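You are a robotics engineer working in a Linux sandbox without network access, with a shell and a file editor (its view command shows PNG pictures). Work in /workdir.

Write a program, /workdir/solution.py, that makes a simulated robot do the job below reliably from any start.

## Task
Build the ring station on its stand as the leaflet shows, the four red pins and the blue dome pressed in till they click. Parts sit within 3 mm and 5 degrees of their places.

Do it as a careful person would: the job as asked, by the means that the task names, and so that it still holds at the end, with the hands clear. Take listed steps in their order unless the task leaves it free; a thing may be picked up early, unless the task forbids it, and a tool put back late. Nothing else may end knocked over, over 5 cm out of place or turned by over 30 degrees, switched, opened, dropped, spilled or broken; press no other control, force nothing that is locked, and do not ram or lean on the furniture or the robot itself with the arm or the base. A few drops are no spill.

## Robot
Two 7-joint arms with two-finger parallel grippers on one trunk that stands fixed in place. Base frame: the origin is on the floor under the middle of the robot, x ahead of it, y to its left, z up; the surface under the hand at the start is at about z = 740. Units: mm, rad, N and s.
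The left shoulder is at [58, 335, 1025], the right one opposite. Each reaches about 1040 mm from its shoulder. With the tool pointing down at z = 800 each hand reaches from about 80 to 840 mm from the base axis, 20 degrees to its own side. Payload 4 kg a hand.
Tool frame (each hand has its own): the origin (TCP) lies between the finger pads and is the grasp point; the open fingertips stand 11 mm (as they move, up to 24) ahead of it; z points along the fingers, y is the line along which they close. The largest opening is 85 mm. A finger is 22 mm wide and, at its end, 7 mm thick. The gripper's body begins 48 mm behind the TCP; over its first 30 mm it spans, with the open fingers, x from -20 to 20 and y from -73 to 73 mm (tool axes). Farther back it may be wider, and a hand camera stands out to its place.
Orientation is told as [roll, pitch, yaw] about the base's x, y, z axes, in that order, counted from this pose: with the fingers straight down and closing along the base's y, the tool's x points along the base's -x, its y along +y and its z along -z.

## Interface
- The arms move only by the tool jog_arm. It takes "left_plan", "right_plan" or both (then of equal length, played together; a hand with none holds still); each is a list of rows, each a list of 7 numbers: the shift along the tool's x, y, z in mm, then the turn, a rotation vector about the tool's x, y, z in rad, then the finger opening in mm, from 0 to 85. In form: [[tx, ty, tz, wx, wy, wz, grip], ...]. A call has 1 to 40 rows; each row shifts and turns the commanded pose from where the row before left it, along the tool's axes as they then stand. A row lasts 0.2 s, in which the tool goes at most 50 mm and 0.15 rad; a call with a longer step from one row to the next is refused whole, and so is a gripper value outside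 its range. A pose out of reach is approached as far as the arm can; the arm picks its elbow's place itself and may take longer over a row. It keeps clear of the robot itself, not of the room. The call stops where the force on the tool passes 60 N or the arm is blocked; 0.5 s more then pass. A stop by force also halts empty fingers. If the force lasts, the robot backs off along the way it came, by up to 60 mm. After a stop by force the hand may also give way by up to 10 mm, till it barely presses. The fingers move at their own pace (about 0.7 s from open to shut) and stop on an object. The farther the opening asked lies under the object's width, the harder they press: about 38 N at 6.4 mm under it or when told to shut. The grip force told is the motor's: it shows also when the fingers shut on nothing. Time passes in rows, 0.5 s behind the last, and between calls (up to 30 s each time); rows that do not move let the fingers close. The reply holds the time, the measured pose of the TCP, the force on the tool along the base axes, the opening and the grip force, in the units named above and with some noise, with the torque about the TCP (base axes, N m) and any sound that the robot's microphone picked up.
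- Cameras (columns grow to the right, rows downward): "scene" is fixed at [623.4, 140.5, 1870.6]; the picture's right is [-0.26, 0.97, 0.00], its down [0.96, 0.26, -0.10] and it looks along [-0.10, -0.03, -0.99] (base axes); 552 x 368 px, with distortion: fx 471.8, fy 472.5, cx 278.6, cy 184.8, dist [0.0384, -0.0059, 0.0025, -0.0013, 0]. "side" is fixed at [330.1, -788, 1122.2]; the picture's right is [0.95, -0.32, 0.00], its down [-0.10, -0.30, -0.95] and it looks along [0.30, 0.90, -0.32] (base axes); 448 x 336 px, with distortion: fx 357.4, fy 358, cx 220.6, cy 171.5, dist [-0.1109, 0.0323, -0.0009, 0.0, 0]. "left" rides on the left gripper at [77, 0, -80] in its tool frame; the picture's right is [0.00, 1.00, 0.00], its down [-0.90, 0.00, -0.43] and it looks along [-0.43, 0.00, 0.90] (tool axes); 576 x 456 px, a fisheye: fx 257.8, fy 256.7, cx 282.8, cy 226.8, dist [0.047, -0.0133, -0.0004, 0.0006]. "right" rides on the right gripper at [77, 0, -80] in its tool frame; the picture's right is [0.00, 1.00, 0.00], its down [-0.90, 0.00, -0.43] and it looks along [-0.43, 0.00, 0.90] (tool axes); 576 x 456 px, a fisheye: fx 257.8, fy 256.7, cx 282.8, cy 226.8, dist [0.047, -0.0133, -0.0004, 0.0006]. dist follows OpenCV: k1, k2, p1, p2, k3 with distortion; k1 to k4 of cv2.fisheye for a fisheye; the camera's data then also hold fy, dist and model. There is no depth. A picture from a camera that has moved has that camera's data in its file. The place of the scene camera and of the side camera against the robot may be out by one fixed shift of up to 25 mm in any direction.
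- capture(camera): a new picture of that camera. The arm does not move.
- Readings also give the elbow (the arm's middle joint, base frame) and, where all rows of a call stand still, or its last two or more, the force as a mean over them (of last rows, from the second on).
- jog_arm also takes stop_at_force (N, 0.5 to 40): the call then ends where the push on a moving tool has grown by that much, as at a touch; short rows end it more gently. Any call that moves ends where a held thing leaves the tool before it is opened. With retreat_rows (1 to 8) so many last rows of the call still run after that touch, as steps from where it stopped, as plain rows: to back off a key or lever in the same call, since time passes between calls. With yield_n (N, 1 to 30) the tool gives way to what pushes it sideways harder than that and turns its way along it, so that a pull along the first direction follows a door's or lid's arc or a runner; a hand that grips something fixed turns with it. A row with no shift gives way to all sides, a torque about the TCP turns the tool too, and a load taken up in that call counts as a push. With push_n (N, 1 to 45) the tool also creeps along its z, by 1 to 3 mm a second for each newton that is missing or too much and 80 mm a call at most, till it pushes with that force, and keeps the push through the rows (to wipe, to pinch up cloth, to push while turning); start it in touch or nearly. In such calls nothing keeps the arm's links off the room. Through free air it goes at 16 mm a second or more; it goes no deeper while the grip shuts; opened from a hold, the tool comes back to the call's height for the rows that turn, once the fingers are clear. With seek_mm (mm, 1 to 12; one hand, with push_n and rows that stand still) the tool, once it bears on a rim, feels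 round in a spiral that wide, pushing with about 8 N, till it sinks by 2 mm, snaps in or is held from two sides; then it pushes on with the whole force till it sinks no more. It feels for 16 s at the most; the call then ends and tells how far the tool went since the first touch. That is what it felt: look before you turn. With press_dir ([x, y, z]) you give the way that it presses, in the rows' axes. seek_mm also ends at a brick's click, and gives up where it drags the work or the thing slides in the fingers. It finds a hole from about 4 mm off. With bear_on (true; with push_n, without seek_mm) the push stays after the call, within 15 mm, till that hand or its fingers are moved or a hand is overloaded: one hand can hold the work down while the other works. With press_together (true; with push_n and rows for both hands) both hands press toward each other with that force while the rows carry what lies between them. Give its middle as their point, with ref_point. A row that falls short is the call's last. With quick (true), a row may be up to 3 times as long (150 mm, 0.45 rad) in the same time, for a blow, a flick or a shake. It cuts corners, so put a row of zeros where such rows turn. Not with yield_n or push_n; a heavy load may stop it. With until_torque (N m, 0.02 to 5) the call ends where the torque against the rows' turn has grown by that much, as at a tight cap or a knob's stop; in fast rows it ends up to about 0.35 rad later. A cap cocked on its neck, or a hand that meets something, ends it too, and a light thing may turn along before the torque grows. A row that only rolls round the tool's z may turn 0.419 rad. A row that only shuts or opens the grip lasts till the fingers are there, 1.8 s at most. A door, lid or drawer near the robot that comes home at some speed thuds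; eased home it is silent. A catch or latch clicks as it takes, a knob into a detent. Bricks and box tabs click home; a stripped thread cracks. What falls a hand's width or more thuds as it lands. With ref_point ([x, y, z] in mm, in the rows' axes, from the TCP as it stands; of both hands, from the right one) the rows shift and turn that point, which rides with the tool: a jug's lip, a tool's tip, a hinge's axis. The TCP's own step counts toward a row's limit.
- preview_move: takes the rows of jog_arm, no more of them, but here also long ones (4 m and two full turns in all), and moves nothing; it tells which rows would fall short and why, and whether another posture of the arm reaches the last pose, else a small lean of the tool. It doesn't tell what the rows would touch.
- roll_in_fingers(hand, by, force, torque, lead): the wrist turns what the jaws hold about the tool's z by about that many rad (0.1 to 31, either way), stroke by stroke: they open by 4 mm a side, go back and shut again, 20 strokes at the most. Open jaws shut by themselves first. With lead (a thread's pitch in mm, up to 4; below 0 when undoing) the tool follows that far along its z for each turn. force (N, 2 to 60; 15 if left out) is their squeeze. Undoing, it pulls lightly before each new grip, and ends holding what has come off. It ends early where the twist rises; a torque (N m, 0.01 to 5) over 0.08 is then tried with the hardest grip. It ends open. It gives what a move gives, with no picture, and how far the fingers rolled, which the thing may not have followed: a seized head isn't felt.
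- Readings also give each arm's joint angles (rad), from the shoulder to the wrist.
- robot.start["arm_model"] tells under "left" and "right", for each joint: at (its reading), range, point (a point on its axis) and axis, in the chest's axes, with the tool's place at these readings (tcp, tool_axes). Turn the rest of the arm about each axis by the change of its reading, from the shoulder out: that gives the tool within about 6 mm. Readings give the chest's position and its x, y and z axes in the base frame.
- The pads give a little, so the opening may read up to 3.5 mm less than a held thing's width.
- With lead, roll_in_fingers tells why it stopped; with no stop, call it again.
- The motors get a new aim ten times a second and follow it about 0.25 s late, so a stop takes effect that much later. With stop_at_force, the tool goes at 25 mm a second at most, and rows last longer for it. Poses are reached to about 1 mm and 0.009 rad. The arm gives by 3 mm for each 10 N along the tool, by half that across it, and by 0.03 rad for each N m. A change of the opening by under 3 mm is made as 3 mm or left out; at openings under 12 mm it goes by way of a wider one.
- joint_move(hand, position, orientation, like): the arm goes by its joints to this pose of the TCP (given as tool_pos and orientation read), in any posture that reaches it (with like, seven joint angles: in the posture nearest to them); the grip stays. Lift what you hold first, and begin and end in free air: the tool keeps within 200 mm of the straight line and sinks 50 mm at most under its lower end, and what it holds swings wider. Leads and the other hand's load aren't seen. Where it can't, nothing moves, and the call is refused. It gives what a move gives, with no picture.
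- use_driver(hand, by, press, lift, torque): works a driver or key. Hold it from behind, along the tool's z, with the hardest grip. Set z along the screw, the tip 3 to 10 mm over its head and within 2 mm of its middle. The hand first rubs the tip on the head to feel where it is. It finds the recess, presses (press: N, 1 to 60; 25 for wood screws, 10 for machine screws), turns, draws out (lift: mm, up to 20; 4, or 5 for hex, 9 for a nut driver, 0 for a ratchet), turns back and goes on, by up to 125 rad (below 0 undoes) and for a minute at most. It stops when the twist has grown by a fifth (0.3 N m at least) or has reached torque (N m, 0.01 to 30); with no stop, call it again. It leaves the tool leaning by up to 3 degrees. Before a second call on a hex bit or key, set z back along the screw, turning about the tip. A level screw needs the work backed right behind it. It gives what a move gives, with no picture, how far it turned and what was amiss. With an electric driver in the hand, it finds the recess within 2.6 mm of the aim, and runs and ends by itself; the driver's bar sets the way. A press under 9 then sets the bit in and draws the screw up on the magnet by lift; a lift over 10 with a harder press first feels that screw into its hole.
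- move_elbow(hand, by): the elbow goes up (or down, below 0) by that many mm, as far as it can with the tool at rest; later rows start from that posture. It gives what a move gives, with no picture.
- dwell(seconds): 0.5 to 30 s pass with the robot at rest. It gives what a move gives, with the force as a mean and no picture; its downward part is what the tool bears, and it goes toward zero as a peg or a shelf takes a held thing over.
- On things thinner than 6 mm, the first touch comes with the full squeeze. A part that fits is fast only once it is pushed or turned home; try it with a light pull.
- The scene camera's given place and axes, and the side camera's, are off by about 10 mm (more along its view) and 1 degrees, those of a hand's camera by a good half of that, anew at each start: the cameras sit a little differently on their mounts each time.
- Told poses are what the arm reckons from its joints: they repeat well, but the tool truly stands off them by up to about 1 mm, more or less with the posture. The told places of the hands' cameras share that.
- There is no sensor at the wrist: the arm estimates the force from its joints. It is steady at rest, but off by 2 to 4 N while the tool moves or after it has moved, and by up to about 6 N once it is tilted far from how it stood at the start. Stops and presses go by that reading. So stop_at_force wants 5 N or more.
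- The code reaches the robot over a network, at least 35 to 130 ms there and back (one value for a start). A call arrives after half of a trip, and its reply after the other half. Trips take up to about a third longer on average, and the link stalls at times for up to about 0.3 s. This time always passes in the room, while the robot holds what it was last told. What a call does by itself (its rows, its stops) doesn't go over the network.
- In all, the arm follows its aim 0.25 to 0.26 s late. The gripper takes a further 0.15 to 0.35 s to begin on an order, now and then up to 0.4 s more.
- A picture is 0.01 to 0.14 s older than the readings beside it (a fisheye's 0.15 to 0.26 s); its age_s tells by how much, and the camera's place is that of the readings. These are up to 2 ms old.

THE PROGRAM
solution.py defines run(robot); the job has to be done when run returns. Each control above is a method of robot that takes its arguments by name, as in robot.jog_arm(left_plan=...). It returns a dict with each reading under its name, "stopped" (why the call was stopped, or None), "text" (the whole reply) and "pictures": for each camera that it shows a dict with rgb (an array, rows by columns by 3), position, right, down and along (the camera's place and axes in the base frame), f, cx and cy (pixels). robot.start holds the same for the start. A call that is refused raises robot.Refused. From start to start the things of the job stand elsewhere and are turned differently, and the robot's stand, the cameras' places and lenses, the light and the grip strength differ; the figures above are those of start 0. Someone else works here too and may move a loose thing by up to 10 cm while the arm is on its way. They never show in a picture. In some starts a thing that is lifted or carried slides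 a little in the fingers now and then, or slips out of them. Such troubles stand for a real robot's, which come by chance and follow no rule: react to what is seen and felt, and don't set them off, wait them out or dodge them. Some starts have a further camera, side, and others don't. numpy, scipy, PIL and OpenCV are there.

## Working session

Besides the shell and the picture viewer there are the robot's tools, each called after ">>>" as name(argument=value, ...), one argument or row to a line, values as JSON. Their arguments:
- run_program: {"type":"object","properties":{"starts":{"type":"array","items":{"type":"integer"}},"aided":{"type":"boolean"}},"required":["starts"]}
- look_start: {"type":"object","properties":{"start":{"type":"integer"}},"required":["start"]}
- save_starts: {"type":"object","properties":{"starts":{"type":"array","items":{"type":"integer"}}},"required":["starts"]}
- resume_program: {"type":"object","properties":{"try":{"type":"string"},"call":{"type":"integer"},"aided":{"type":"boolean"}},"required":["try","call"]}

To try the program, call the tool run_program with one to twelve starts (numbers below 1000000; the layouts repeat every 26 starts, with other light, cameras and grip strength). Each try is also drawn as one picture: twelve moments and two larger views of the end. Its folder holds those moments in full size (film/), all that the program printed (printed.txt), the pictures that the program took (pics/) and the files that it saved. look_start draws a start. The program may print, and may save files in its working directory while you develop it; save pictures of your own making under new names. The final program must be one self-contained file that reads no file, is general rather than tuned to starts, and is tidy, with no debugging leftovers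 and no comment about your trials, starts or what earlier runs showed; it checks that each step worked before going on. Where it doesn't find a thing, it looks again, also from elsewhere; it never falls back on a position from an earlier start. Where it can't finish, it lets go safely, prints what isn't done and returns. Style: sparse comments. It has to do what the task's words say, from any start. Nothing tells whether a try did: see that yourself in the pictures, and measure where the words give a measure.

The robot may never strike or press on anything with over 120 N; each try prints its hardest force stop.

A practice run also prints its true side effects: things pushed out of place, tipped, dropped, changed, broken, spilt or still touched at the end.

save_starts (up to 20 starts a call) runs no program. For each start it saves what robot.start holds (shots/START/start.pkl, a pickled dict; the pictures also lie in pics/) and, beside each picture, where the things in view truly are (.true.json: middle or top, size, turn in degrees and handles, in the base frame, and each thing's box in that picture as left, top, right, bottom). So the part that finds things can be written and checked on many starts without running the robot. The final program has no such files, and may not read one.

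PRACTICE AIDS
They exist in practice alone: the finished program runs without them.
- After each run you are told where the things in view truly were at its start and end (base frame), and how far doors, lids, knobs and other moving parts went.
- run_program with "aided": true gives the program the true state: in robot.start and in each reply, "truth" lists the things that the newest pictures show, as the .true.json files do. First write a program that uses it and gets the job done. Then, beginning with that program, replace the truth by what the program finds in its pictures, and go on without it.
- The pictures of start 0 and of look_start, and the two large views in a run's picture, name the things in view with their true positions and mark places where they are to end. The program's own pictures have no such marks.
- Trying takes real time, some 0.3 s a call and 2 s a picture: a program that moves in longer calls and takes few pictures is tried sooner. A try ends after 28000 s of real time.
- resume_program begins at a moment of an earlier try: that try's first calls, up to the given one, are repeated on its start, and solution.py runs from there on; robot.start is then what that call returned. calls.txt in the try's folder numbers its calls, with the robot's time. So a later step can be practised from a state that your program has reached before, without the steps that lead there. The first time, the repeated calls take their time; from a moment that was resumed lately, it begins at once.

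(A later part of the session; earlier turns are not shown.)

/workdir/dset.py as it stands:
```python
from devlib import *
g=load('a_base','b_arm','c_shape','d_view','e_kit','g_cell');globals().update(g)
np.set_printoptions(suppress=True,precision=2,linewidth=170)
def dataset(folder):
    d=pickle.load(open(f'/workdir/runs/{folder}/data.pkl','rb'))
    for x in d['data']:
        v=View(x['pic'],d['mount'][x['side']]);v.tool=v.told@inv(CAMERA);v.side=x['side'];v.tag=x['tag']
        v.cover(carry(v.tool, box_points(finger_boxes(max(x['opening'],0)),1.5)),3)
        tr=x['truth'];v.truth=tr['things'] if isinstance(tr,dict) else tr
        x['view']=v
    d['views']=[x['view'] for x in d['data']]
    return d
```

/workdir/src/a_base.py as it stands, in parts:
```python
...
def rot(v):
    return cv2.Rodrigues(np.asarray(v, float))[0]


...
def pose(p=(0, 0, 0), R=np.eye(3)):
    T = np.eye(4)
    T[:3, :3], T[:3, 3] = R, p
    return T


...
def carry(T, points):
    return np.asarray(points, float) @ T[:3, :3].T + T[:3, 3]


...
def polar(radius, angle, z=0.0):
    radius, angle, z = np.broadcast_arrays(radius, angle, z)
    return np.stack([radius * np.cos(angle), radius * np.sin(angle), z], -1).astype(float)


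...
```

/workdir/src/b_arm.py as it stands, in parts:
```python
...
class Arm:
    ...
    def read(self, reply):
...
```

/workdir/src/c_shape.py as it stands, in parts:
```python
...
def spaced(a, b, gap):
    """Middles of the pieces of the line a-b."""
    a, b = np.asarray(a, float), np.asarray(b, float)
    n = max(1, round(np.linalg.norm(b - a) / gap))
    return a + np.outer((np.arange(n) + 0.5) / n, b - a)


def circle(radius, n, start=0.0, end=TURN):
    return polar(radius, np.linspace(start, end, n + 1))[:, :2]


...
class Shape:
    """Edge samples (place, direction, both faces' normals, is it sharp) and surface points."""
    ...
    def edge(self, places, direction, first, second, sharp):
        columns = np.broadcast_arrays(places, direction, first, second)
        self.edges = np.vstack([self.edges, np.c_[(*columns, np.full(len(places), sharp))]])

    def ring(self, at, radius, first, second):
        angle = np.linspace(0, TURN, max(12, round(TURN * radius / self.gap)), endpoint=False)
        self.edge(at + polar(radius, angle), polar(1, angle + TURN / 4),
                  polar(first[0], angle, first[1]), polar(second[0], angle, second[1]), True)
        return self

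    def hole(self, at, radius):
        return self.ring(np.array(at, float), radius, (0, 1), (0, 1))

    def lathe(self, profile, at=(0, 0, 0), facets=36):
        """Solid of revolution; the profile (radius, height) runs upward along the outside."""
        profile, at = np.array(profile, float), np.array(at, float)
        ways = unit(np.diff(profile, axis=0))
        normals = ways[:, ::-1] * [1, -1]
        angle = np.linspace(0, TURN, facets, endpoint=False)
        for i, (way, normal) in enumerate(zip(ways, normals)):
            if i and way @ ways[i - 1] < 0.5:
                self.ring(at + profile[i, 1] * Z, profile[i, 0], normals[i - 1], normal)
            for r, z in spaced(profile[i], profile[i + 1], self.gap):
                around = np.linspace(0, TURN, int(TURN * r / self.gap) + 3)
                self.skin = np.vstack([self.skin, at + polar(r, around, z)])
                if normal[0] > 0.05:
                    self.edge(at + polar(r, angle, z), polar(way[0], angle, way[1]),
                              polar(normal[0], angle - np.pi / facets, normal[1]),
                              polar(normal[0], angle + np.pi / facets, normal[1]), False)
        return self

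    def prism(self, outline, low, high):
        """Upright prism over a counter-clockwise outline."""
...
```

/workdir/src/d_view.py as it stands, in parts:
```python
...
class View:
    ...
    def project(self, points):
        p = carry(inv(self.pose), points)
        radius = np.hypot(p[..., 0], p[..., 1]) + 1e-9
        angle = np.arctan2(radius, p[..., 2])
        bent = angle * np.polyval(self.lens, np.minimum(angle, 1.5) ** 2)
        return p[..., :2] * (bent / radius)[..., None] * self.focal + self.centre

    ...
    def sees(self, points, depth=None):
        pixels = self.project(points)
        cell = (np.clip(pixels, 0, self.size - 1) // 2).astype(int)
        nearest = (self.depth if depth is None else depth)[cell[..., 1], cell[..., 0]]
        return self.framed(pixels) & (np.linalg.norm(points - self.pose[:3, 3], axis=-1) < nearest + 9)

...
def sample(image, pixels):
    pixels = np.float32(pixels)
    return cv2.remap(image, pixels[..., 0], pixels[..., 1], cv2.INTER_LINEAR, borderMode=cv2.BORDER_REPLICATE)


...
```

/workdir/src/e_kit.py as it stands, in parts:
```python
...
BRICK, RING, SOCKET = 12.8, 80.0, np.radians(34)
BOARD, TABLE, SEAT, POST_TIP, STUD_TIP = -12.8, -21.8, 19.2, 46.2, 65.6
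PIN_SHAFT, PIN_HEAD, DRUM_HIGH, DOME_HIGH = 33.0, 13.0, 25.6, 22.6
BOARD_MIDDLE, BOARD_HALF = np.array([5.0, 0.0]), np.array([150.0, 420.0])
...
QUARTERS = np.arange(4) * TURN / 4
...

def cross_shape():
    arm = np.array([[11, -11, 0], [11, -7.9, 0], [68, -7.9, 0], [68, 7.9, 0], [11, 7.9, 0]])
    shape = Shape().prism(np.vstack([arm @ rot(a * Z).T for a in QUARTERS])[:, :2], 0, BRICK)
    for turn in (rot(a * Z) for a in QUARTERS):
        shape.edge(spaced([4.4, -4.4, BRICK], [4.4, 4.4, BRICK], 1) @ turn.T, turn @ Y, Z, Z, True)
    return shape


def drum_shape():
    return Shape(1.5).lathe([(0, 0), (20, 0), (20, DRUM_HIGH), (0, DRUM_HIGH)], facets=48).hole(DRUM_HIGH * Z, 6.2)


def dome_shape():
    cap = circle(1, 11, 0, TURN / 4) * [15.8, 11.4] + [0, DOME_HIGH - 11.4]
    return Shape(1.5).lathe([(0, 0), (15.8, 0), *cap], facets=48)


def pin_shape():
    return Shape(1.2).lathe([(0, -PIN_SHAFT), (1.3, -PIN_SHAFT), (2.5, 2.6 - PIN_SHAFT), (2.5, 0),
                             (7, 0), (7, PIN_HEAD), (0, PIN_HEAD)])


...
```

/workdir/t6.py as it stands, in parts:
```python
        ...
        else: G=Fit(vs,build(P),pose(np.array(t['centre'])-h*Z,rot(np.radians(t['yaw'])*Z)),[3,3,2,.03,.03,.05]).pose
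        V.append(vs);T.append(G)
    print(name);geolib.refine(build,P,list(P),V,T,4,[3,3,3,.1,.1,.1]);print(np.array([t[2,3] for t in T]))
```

```bash
cd /workdir; sed -i "s/        V.append(vs);T.append(G)/        f=Fit(vs,build(P),G,[1,1,1,.03,.03,.03])\n        if f.score>.5: V.append(vs);T.append(G)\n        else: print('low',name,f.score,f.count,t['centre'],[(v.project(np.array(t['centre'],float)),v.pose[:3,3]) for v in vs])/" t6.py; python t6.py | tail -12
```

```text
spoke cross
scores [0.88 0.88 0.82 0.87 0.87 0.76 0.85 0.84 0.86]
{'hub': (11.93, 0.03), 'w': (8.04, 0.01), 'L': (67.93, 0.04), 'H': (11.92, 0.13), 'q': (4.2, 0.03)}
[749.89 749.11 749.   749.22 749.34 750.43 749.42 749.13 749.61]
striped drum
scores [0.86 0.87 0.8  0.81 0.85 0.86]
{'r': (20.09, 0.02), 'H': (24.05, 0.29), 'q': (5.63, 0.04), 'a': (9.47, 0.3), 'b': (16.72, 0.31)}
[750.62 749.99 749.83 740.84 749.47 749.67]
low blue dome 0.0 0 [751.0, -348.0, 751.0] [(array([291.31, 220.36]), array([ 741.42, -391.1 ,  921.88])), (array([273.68, 220.19]), array([ 744.45, -307.67,  922.43]))]
low blue dome 0.0 0 [731.0, -462.0, 751.0] [(array([293.89, 225.24]), array([ 719.67, -497.18,  902.32])), (array([273.35, 226.06]), array([ 733.86, -423.22,  902.05]))]
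blue domeTraceback (most recent call last):
  File "/workdir/t6.py", line 34, in <module>
    print(name);geolib.refine(build,P,list(P),V,T,4,[3,3,3,.1,.1,.1]);print(np.array([t[2,3] for t in T]))
                ~~~~~~~~~~~~~^^^^^^^^^^^^^^^^^^^^^^^^^^^^^^^^^^^^^^^^
  File "/workdir/geolib.py", line 24, in refine
    A=np.vstack(AA);w=np.concatenate(ww);r=np.concatenate(rr)
    return _nx.concatenate(arrs, 0, dtype=dtype, casting=casting)
           ~~~~~~~~~~~~~~~^^^^^^^^^^^^^^^^^^^^^^^^^^^^^^^^^^^^^^^
ValueError: need at least one array to concatenate
```

```bash
cd /workdir; python - <<'EOF'
s=open('src/c_shape.py').read()
s=s.replace('''    def ring(self, at, radius, first, second):''','''    def ring(self, at, radius, first, second, sharp=True):''')
s=s.replace('''polar(second[0], angle, second[1]), True)''','''polar(second[0], angle, second[1]), sharp)''')
s=s.replace('''            if i and way @ ways[i - 1] < 0.5:
                self.ring(at + profile[i, 1] * Z, profile[i, 0], normals[i - 1], normal)
''','''            if i:
                self.ring(at + profile[i, 1] * Z, profile[i, 0], normals[i - 1], normal, way @ ways[i - 1] < 0.5)
''')
open('src/c_shape.py','w').write(s)
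EOF
python t6.py | tail -6
```

```text
{'r': (15.66, 0.05), 'c': (9.39, 0.74), 'H': (22.22, 0.54)}
[747.73 748.59 738.23 738.27 738.78 748.81 748.05 738.9  748.68 748.73]
red pin
scores [0.77 0.88 0.87 0.82 0.84 0.78 0.8  0.76 0.85]
{'L': (33.04, 0.09), 't': (1.13, 0.17), 's': (2.53, 0.02), 'r': (6.85, 0.04), 'H': (12.78, 0.06)}
[755.59 755.89 756.65 756.43 757.66 755.84 755.04 756.83 757.3 ]
```

```bash
cd /workdir; python - <<'EOF'
s=open('src/e_kit.py').read()
a=s.index('def cross_shape');b=s.index('def dome_shape')
s=s[:a]+'''def cross_shape():
    arm = np.array([[12, -12, 0], [12, -8, 0], [68, -8, 0], [68, 8, 0], [12, 8, 0]])
    shape = Shape().prism(np.vstack([arm @ rot(a * Z).T for a in QUARTERS])[:, :2], 0, BRICK)
    for turn in (rot(a * Z) for a in QUARTERS):
        shape.edge(spaced([4.2, -4, BRICK], [4.2, 4, BRICK], 1) @ turn.T, turn @ Y, Z, Z, True)
    return shape


def drum_shape():
    shape = Shape(1.5).lathe([(0, 0), (20, 0), (20, DRUM_HIGH), (0, DRUM_HIGH)], facets=48)
    for height in (9.4, 16.2):
        shape.ring(height * Z, 20, (1, 0), (1, 0))
    return shape.hole(DRUM_HIGH * Z, 5.7)


'''+s[b:]
s=s.replace("33.0, 13.0, 25.6, 22.6","33.0, 12.8, 25.6, 22.6").replace("(7, 0), (7, PIN_HEAD)","(6.9, 0), (6.9, PIN_HEAD)").replace("(1.3, -PIN_SHAFT)","(1.2, -PIN_SHAFT)")
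open('src/e_kit.py','w').write(s)
EOF
cat >> dset.py <<'EOF'
ALL=['012_start%d'%k for k in (2,4,8,13,18,21,23)]+['009_start7','009_start24','009_start5']
EOF
cat > t7.py <<'EOF'
from dset import *
rows={}
im=np.zeros((900,1500,3),np.uint8)
col={'grey':(160,160,160),'whit':(255,255,255),'spok':(255,255,0),'stri':(255,0,255),'blue':(255,80,0),'felt':(0,200,0),'wood':(0,140,255),'red ':(0,0,255)}
rng=np.random.default_rng(0)
for f in ALL:
    d=dataset(f);S=d['stand']['right'];out=[]
    for v in d['views']:
        def med(P):
            P=P[v.sees(P)&((v.pose[2,3]-750)/np.linalg.norm(P-v.pose[:3,3],axis=1)>.6)]
            return sample(v.rgb,v.project(P)[None])[0] if len(P) else np.zeros((0,3))
        G=rng.uniform([-400,-580],[150,580],(3000,2));on=(np.abs(G-BOARD_MIDDLE)<BOARD_HALF-10).all(1)&(np.abs(G[:,1])>130)&(G[:,1]>-260);off=(np.abs(G-BOARD_MIDDLE)>BOARD_HALF+10).any(1)
        felt=med(carry(S,np.c_[G[on],np.full(on.sum(),BOARD)]));wood=med(carry(S,np.c_[G[off],np.full(off.sum(),TABLE)]))
        if len(wood)<20 or len(felt)<20:continue
        w=np.median(wood,0);out.append((v.side,w,np.median(felt,0)))
        pts={'felt':felt[:12],'wood':wood[:12]}
        for t in v.truth:
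            n=t['name'][:4];c=np.array(t['centre'],float);a=np.radians(t['yaw']+90)
            if t.get('tilt',0) not in(0,90):continue
            if n in('grey','whit'): P=c+polar(80,a+np.array([-.6,-.1,.1,.5]))-polar(69.5,a)+6.4*Z
            elif n=='spok':P=c+polar(25,a+QUARTERS)+6*Z
            elif n=='stri':P=c+polar(13,a+QUARTERS)+12.8*Z
            elif n=='blue':P=c+polar(6,a+QUARTERS)+9*Z
            elif n=='red ':P=c[None]
            else:continue
            pts[n]=np.vstack([pts.get(n,np.zeros((0,3))),med(P)])
        for n,c in pts.items():
            L=np.log((c+6)/(w+6))
            for l in L:
                x=int(400+(l[0]-l[1])*300);y=int(600-(l[2]-l[1])*300);cv2.circle(im,(x,y),1,col[n],-1)
                if n not in('red ','blue','felt'):cv2.circle(im,(int(1200+l[1]*200),y),1,col[n],-1)
    print(f,*[(s[0],np.median([o[1] for o in out if o[0]==s],0).round(),np.median([o[2] for o in out if o[0]==s],0).round()) for s in('left','right')])
for k in np.arange(-1,2.1,.5): cv2.putText(im,str(k),(int(400+k*300),890),0,.5,(255,255,255));cv2.putText(im,str(k),(0,int(600-k*300)),0,.5,(255,255,255))
for k in np.arange(-1,1.1,.5): cv2.putText(im,str(k),(int(1200+k*200),860),0,.5,(255,255,255))
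cv2.imwrite('v/m.png',im)
EOF
python t7.py | sed 's/array//g;s/, dtype=float32//g'
```

```text
012_start2 ('l', ([117.,  91.,  55.]), ([24., 58., 44.])) ('r', ([135., 112.,  82.]), ([32., 67., 56.]))
012_start4 ('l', ([132., 109.,  76.]), ([32., 66., 53.])) ('r', ([160., 134.,  98.]), ([50., 80., 65.]))
012_start8 ('l', ([100.,  82.,  52.]), ([21., 53., 42.])) ('r', ([170., 144., 105.]), ([42., 82., 69.]))
012_start13 ('l', ([119.,  88.,  51.]), ([33., 64., 37.])) ('r', ([178., 143.,  95.]), ([48., 81., 55.]))
012_start18 ('l', ([109.,  90.,  55.]), ([20., 54., 40.])) ('r', ([150., 127.,  91.]), ([31., 70., 55.]))
012_start21 ('l', ([122.,  99.,  70.]), ([26., 61., 55.])) ('r', ([168., 145., 112.]), ([42., 81., 71.]))
012_start23 ('l', ([137., 111.,  76.]), ([35., 65., 49.])) ('r', ([180., 149., 109.]), ([54., 87., 72.]))Traceback (most recent call last):
  File "/workdir/t7.py", line 18, in <module>
    n=t['name'][:4];c=np.array(t['centre'],float);a=np.radians(t['yaw']+90)
                                                               ~^^^^^^^
KeyError: 'yaw'
```

View /workdir/v/m.png

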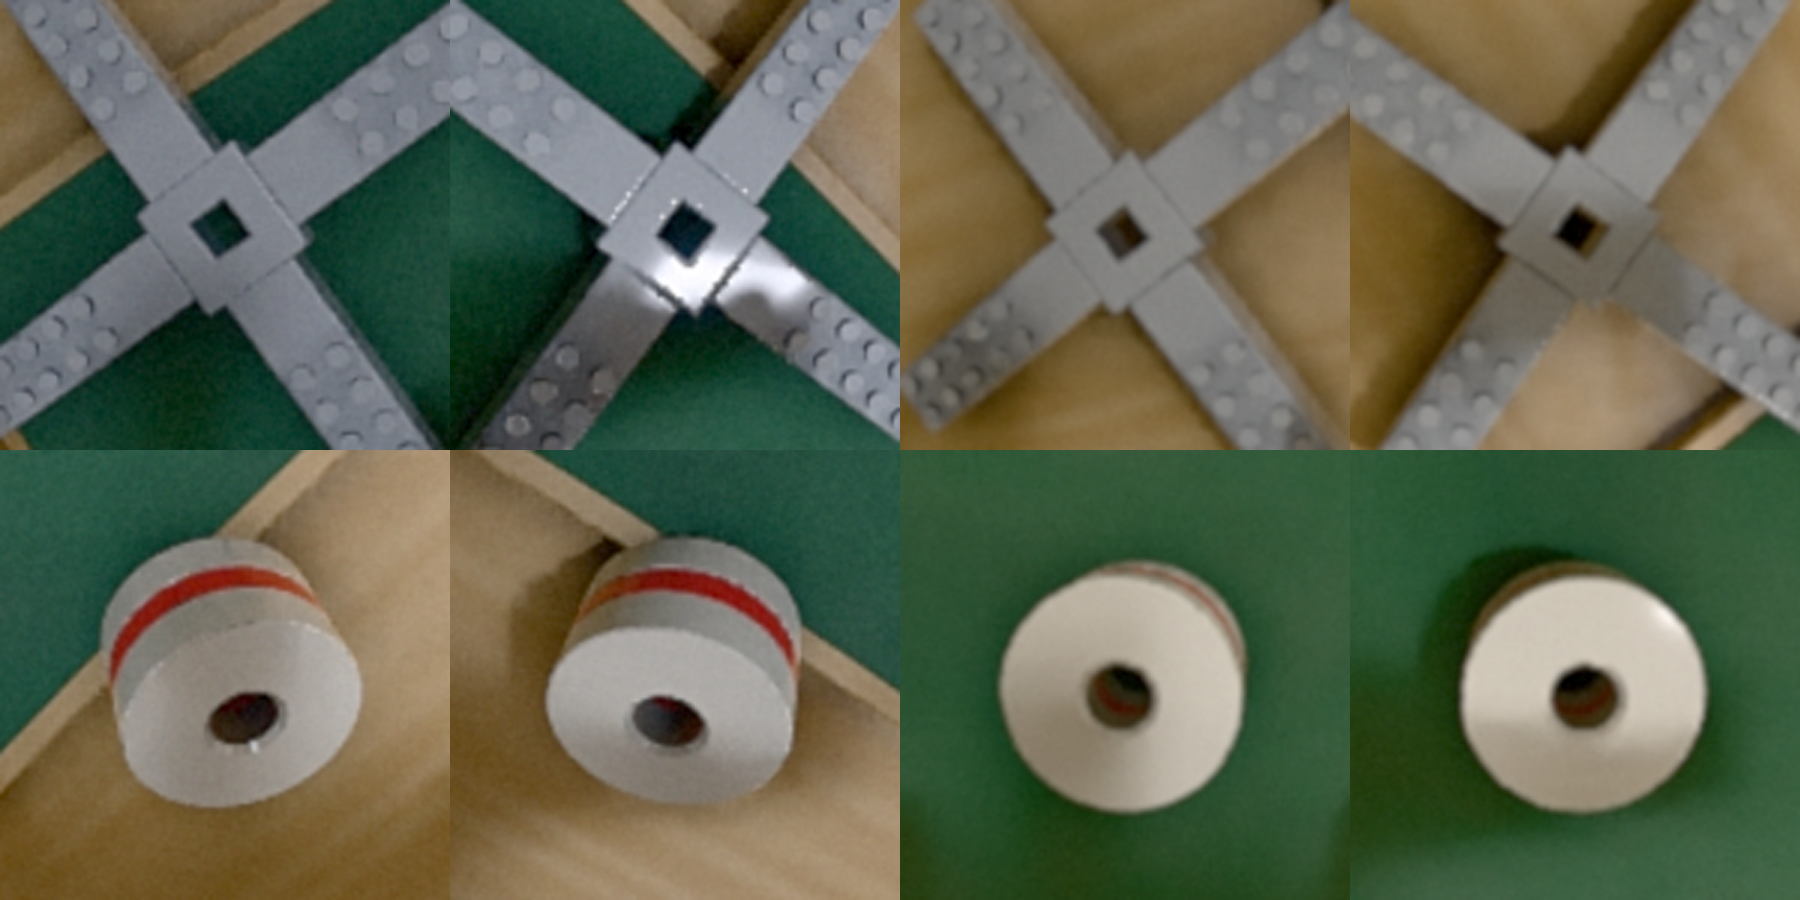

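```bash
cd /workdir; sed -i "s/t\['yaw'\]+90/t.get('yaw',0)+90/" t7.py; python t7.py >/dev/null && python -c "
import cv2;cv2.imwrite('v/col.png',cv2.resize(cv2.imread('v/m.png'),None,fx=.8,fy=.8,interpolation=cv2.INTER_AREA))"
```

```text
(no output)
```

View /workdir/v/col.png

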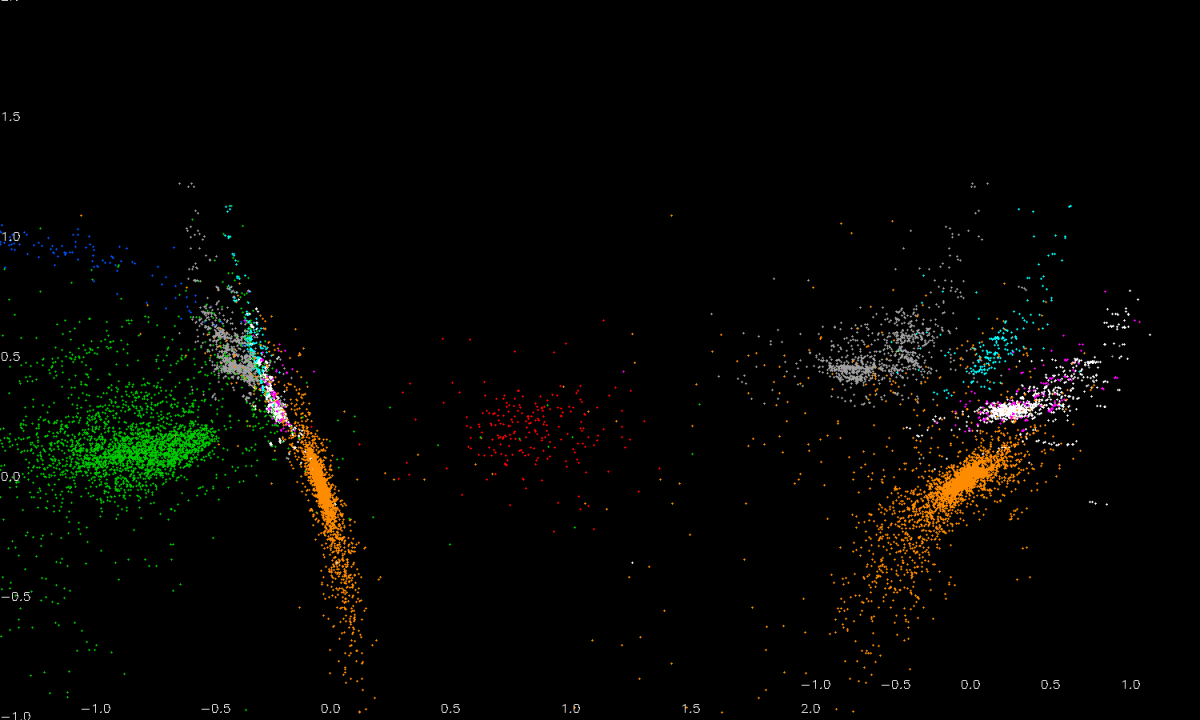

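```bash
cd /workdir; python - <<'EOF'
s=open('t7.py').read()
s=s.replace("L=np.log((c+6)/(w+6))","L=np.log((c+8)/130)")
s=s.replace("x=int(400+(l[0]-l[1])*300);y=int(600-(l[2]-l[1])*300)","x=int(400+((l[0]+l[2])/2-l[1])*600);y=int(500-(l[2]-l[0])*300)").replace("(int(400+k*300),890)","(int(400+k*600),890)").replace("int(600-k*300)","int(500-k*300)").replace("int(1200+l[1]*200)","int(1250+l[1]*200)").replace("int(1200+k*200)","int(1250+k*200)")
open('t7.py','w').write(s)
EOF
python t7.py >/dev/null && python -c "
import cv2;cv2.imwrite('v/col.png',cv2.resize(cv2.imread('v/m.png'),None,fx=.8,fy=.8,interpolation=cv2.INTER_AREA))"
```

```text
(no output)
```

View /workdir/v/col.png

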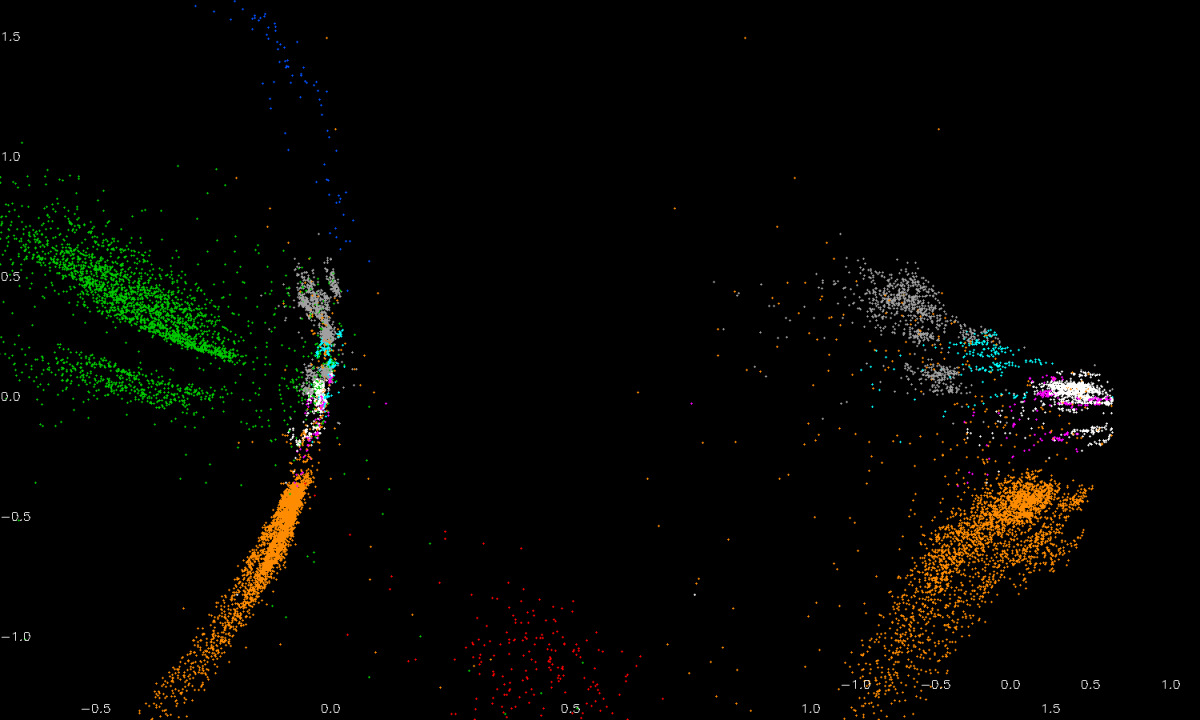

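```bash
cd /workdir; cat > t8.py <<'EOF'
from dset import *
rng=np.random.default_rng(0)
def ab(c):
    l=np.log(c+8);return np.c_[l[:,2]-l[:,0],(l[:,0]+l[:,2])/2-l[:,1],l[:,1]]
for f in ALL:
    d=dataset(f);S=d['stand']['right']
    for side in('left','right'):
        acc={k:[np.zeros((0,3))] for k in('plate','wood','felt','grey','whit')}
        for v in d['views']:
            if v.side!=side:continue
            def med(P):
                P=P[v.sees(P)&((v.pose[2,3]-750)/np.linalg.norm(P-v.pose[:3,3],axis=1)>.6)]
                return sample(v.rgb,v.project(P)[None])[0] if len(P) else np.zeros((0,3))
            G=rng.uniform([-400,-580],[150,580],(3000,2));on=(np.abs(G-BOARD_MIDDLE)<BOARD_HALF-10).all(1)&(np.abs(G[:,1])>130)&(G[:,1]>-260);off=(np.abs(G-BOARD_MIDDLE)>BOARD_HALF+10).any(1)
            acc['felt'].append(med(carry(S,np.c_[G[on],np.full(on.sum(),BOARD)])));acc['wood'].append(med(carry(S,np.c_[G[off],np.full(off.sum(),TABLE)])))
            if v.tag=='calib':acc['plate'].append(med(carry(S,polar(45,np.arange(40)))))
            for t in v.truth:
                n=t['name'][:4]
                if n in('grey','whit') and t['tilt']==0:
                    c=np.array(t['centre'],float);a=np.radians(t['yaw']+90);acc[n].append(med(c+polar(80,a+np.array([-.6,-.1,.1,.5]))-polar(69.5,a)+6.4*Z))
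        A={k:ab(np.vstack(x)) for k,x in acc.items()};p=np.median(A['plate'],0)
        q=lambda k,i,pc:(np.percentile(A[k][:,i],pc)-p[i]).round(2) if len(A[k]) else None
        print(f[4:],side[0],'plate',p,'wood a',q('wood',0,[50,90]),'white a',q('whit',0,[10,50]),'grey a',q('grey',0,[10,50]),'felt b',q('felt',1,[50,85]),'grey b',q('grey',1,[10]),'G',q('grey',2,[50,90]),q('whit',2,[10,50]))
EOF
python t8.py
```

```text
start2 l plate [0.29 0.03 4.38] wood a [-0.9  -0.76] white a [-0.34 -0.33] grey a [-0.    0.07] felt b [-0.48 -0.27] grey b [-0.05] G [-0.25 -0.04] [0.87 0.93]
start2 r plate [0.36 0.03 4.35] wood a [-0.8  -0.73] white a [-0.34 -0.32] grey a [0.04 0.06] felt b [-0.4  -0.18] grey b [-0.04] G [-0.11 -0.06] [0.73 0.89]
start4 l plate [0.31 0.03 4.64] wood a [-0.78 -0.66] white a [-0.28 -0.27] grey a [-0.01  0.03] felt b [-0.42 -0.25] grey b [-0.03] G [-0.2  -0.06] [0.71 0.78]
start4 r plate [0.24 0.03 4.54] wood a [-0.71 -0.63] white a [-0.27 -0.26] grey a [0.02 0.03] felt b [-0.34 -0.24] grey b [-0.02] G [-0.17 -0.13] [0.59 0.76]
start8 l plate [0.38 0.02 4.3 ] wood a [-0.88 -0.73] white a [-0.32 -0.31] grey a [-0.    0.04] felt b [-0.47 -0.22] grey b [-0.06] G [-0.12  0.04] [0.83 0.89]
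start8 r plate [0.33 0.02 4.57] wood a [-0.77 -0.7 ] white a [-0.38 -0.3 ] grey a [0.   0.03] felt b [-0.39 -0.16] grey b [-0.04] G [-0.18 -0.09] [0.41 0.8 ]
start13 l plate [0.09 0.01 4.55] wood a [-0.8  -0.62] white a [-0.24 -0.23] grey a [-0.05  0.01] felt b [-0.48 -0.28] grey b [-0.03] G [-0.11 -0.03] [0.75 0.82]
start13 r plate [ 0.11 -0.    4.47] wood a [-0.72 -0.64] white a [-0.25 -0.24] grey a [-0.02  0.01] felt b [-0.37 -0.27] grey b [-0.03] G [-0.06  0.  ] [0.86 0.94]
start18 l plate [0.36 0.   4.35] wood a [-0.89 -0.76] white a [-0.34 -0.34] grey a [-0.02  0.03] felt b [-0.49 -0.25] grey b [-0.05] G [-0.18 -0.  ] [0.65 0.87]
start18 r plate [0.36 0.   4.4 ] wood a [-0.81 -0.74] white a [-0.35 -0.33] grey a [0.02 0.05] felt b [-0.4  -0.12] grey b [-0.04] G [-0.18 -0.03] [0.76 0.89]
start21 l plate [0.43 0.06 4.6 ] wood a [-0.82 -0.71] white a [-0.33 -0.32] grey a [0.01 0.05] felt b [-0.45 -0.23] grey b [-0.04] G [-0.25 -0.15] [0.65 0.8 ]
start21 r plate [0.36 0.04 4.52] wood a [-0.76 -0.69] white a [-0.33 -0.31] grey a [0.03 0.06] felt b [-0.35 -0.11] grey b [-0.03] G [-0.19 -0.09] [0.72 0.84]
start23 l plate [0.24 0.04 4.48] wood a [-0.76 -0.64] white a [-0.25 -0.25] grey a [-0.01  0.02] felt b [-0.4  -0.23] grey b [-0.03] G [-0.14 -0.01] [0.78 0.87]
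start23 r plate [0.26 0.04 4.59] wood a [-0.69 -0.61] white a [-0.26 -0.25] grey a [0.   0.01] felt b [-0.32 -0.13] grey b [-0.02] G [-0.14  0.05] [0.68 0.8 ]
start7 l plate [0.39 0.02 4.44] wood a [-0.86 -0.74] white a [-0.33 -0.32] grey a [0.02 0.09] felt b [-0.46 -0.2 ] grey b [-0.06] G [-0.26 -0.09] [0.76 0.86]
start7 r plate [0.39 0.02 4.4 ] wood a [-0.79 -0.7 ] white a [-0.33 -0.33] grey a [0.02 0.08] felt b [-0.36 -0.06] grey b [-0.04] G [-0.15  0.07] [0.86 0.95]
start24 l plate [0.1  0.03 4.62] wood a [-0.76 -0.64] white a [-0.22 -0.22] grey a [-0.02  0.01] felt b [-0.41 -0.25] grey b [-0.03] G [-0.08 -0.02] [0.83 0.85]
start24 r plate [ 0.03 -0.01  4.7 ] wood a [-0.68 -0.61] white a [-0.26 -0.2 ] grey a [0.   0.01] felt b [-0.34 -0.23] grey b [-0.03] G [-0.15 -0.08] [0.56 0.8 ]
start5 l plate [0.26 0.03 4.84] wood a [-0.71 -0.62] white a [-0.26 -0.25] grey a [-0.01  0.03] felt b [-0.34 -0.22] grey b [-0.02] G [-0.09  0.  ] [0.63 0.71]
start5 r plate [0.23 0.03 4.79] wood a [-0.67 -0.59] white a [-0.25 -0.24] grey a [0.02 0.03] felt b [-0.28 -0.2 ] grey b [-0.02] G [-0.11 -0.08] [0.65 0.75]
```

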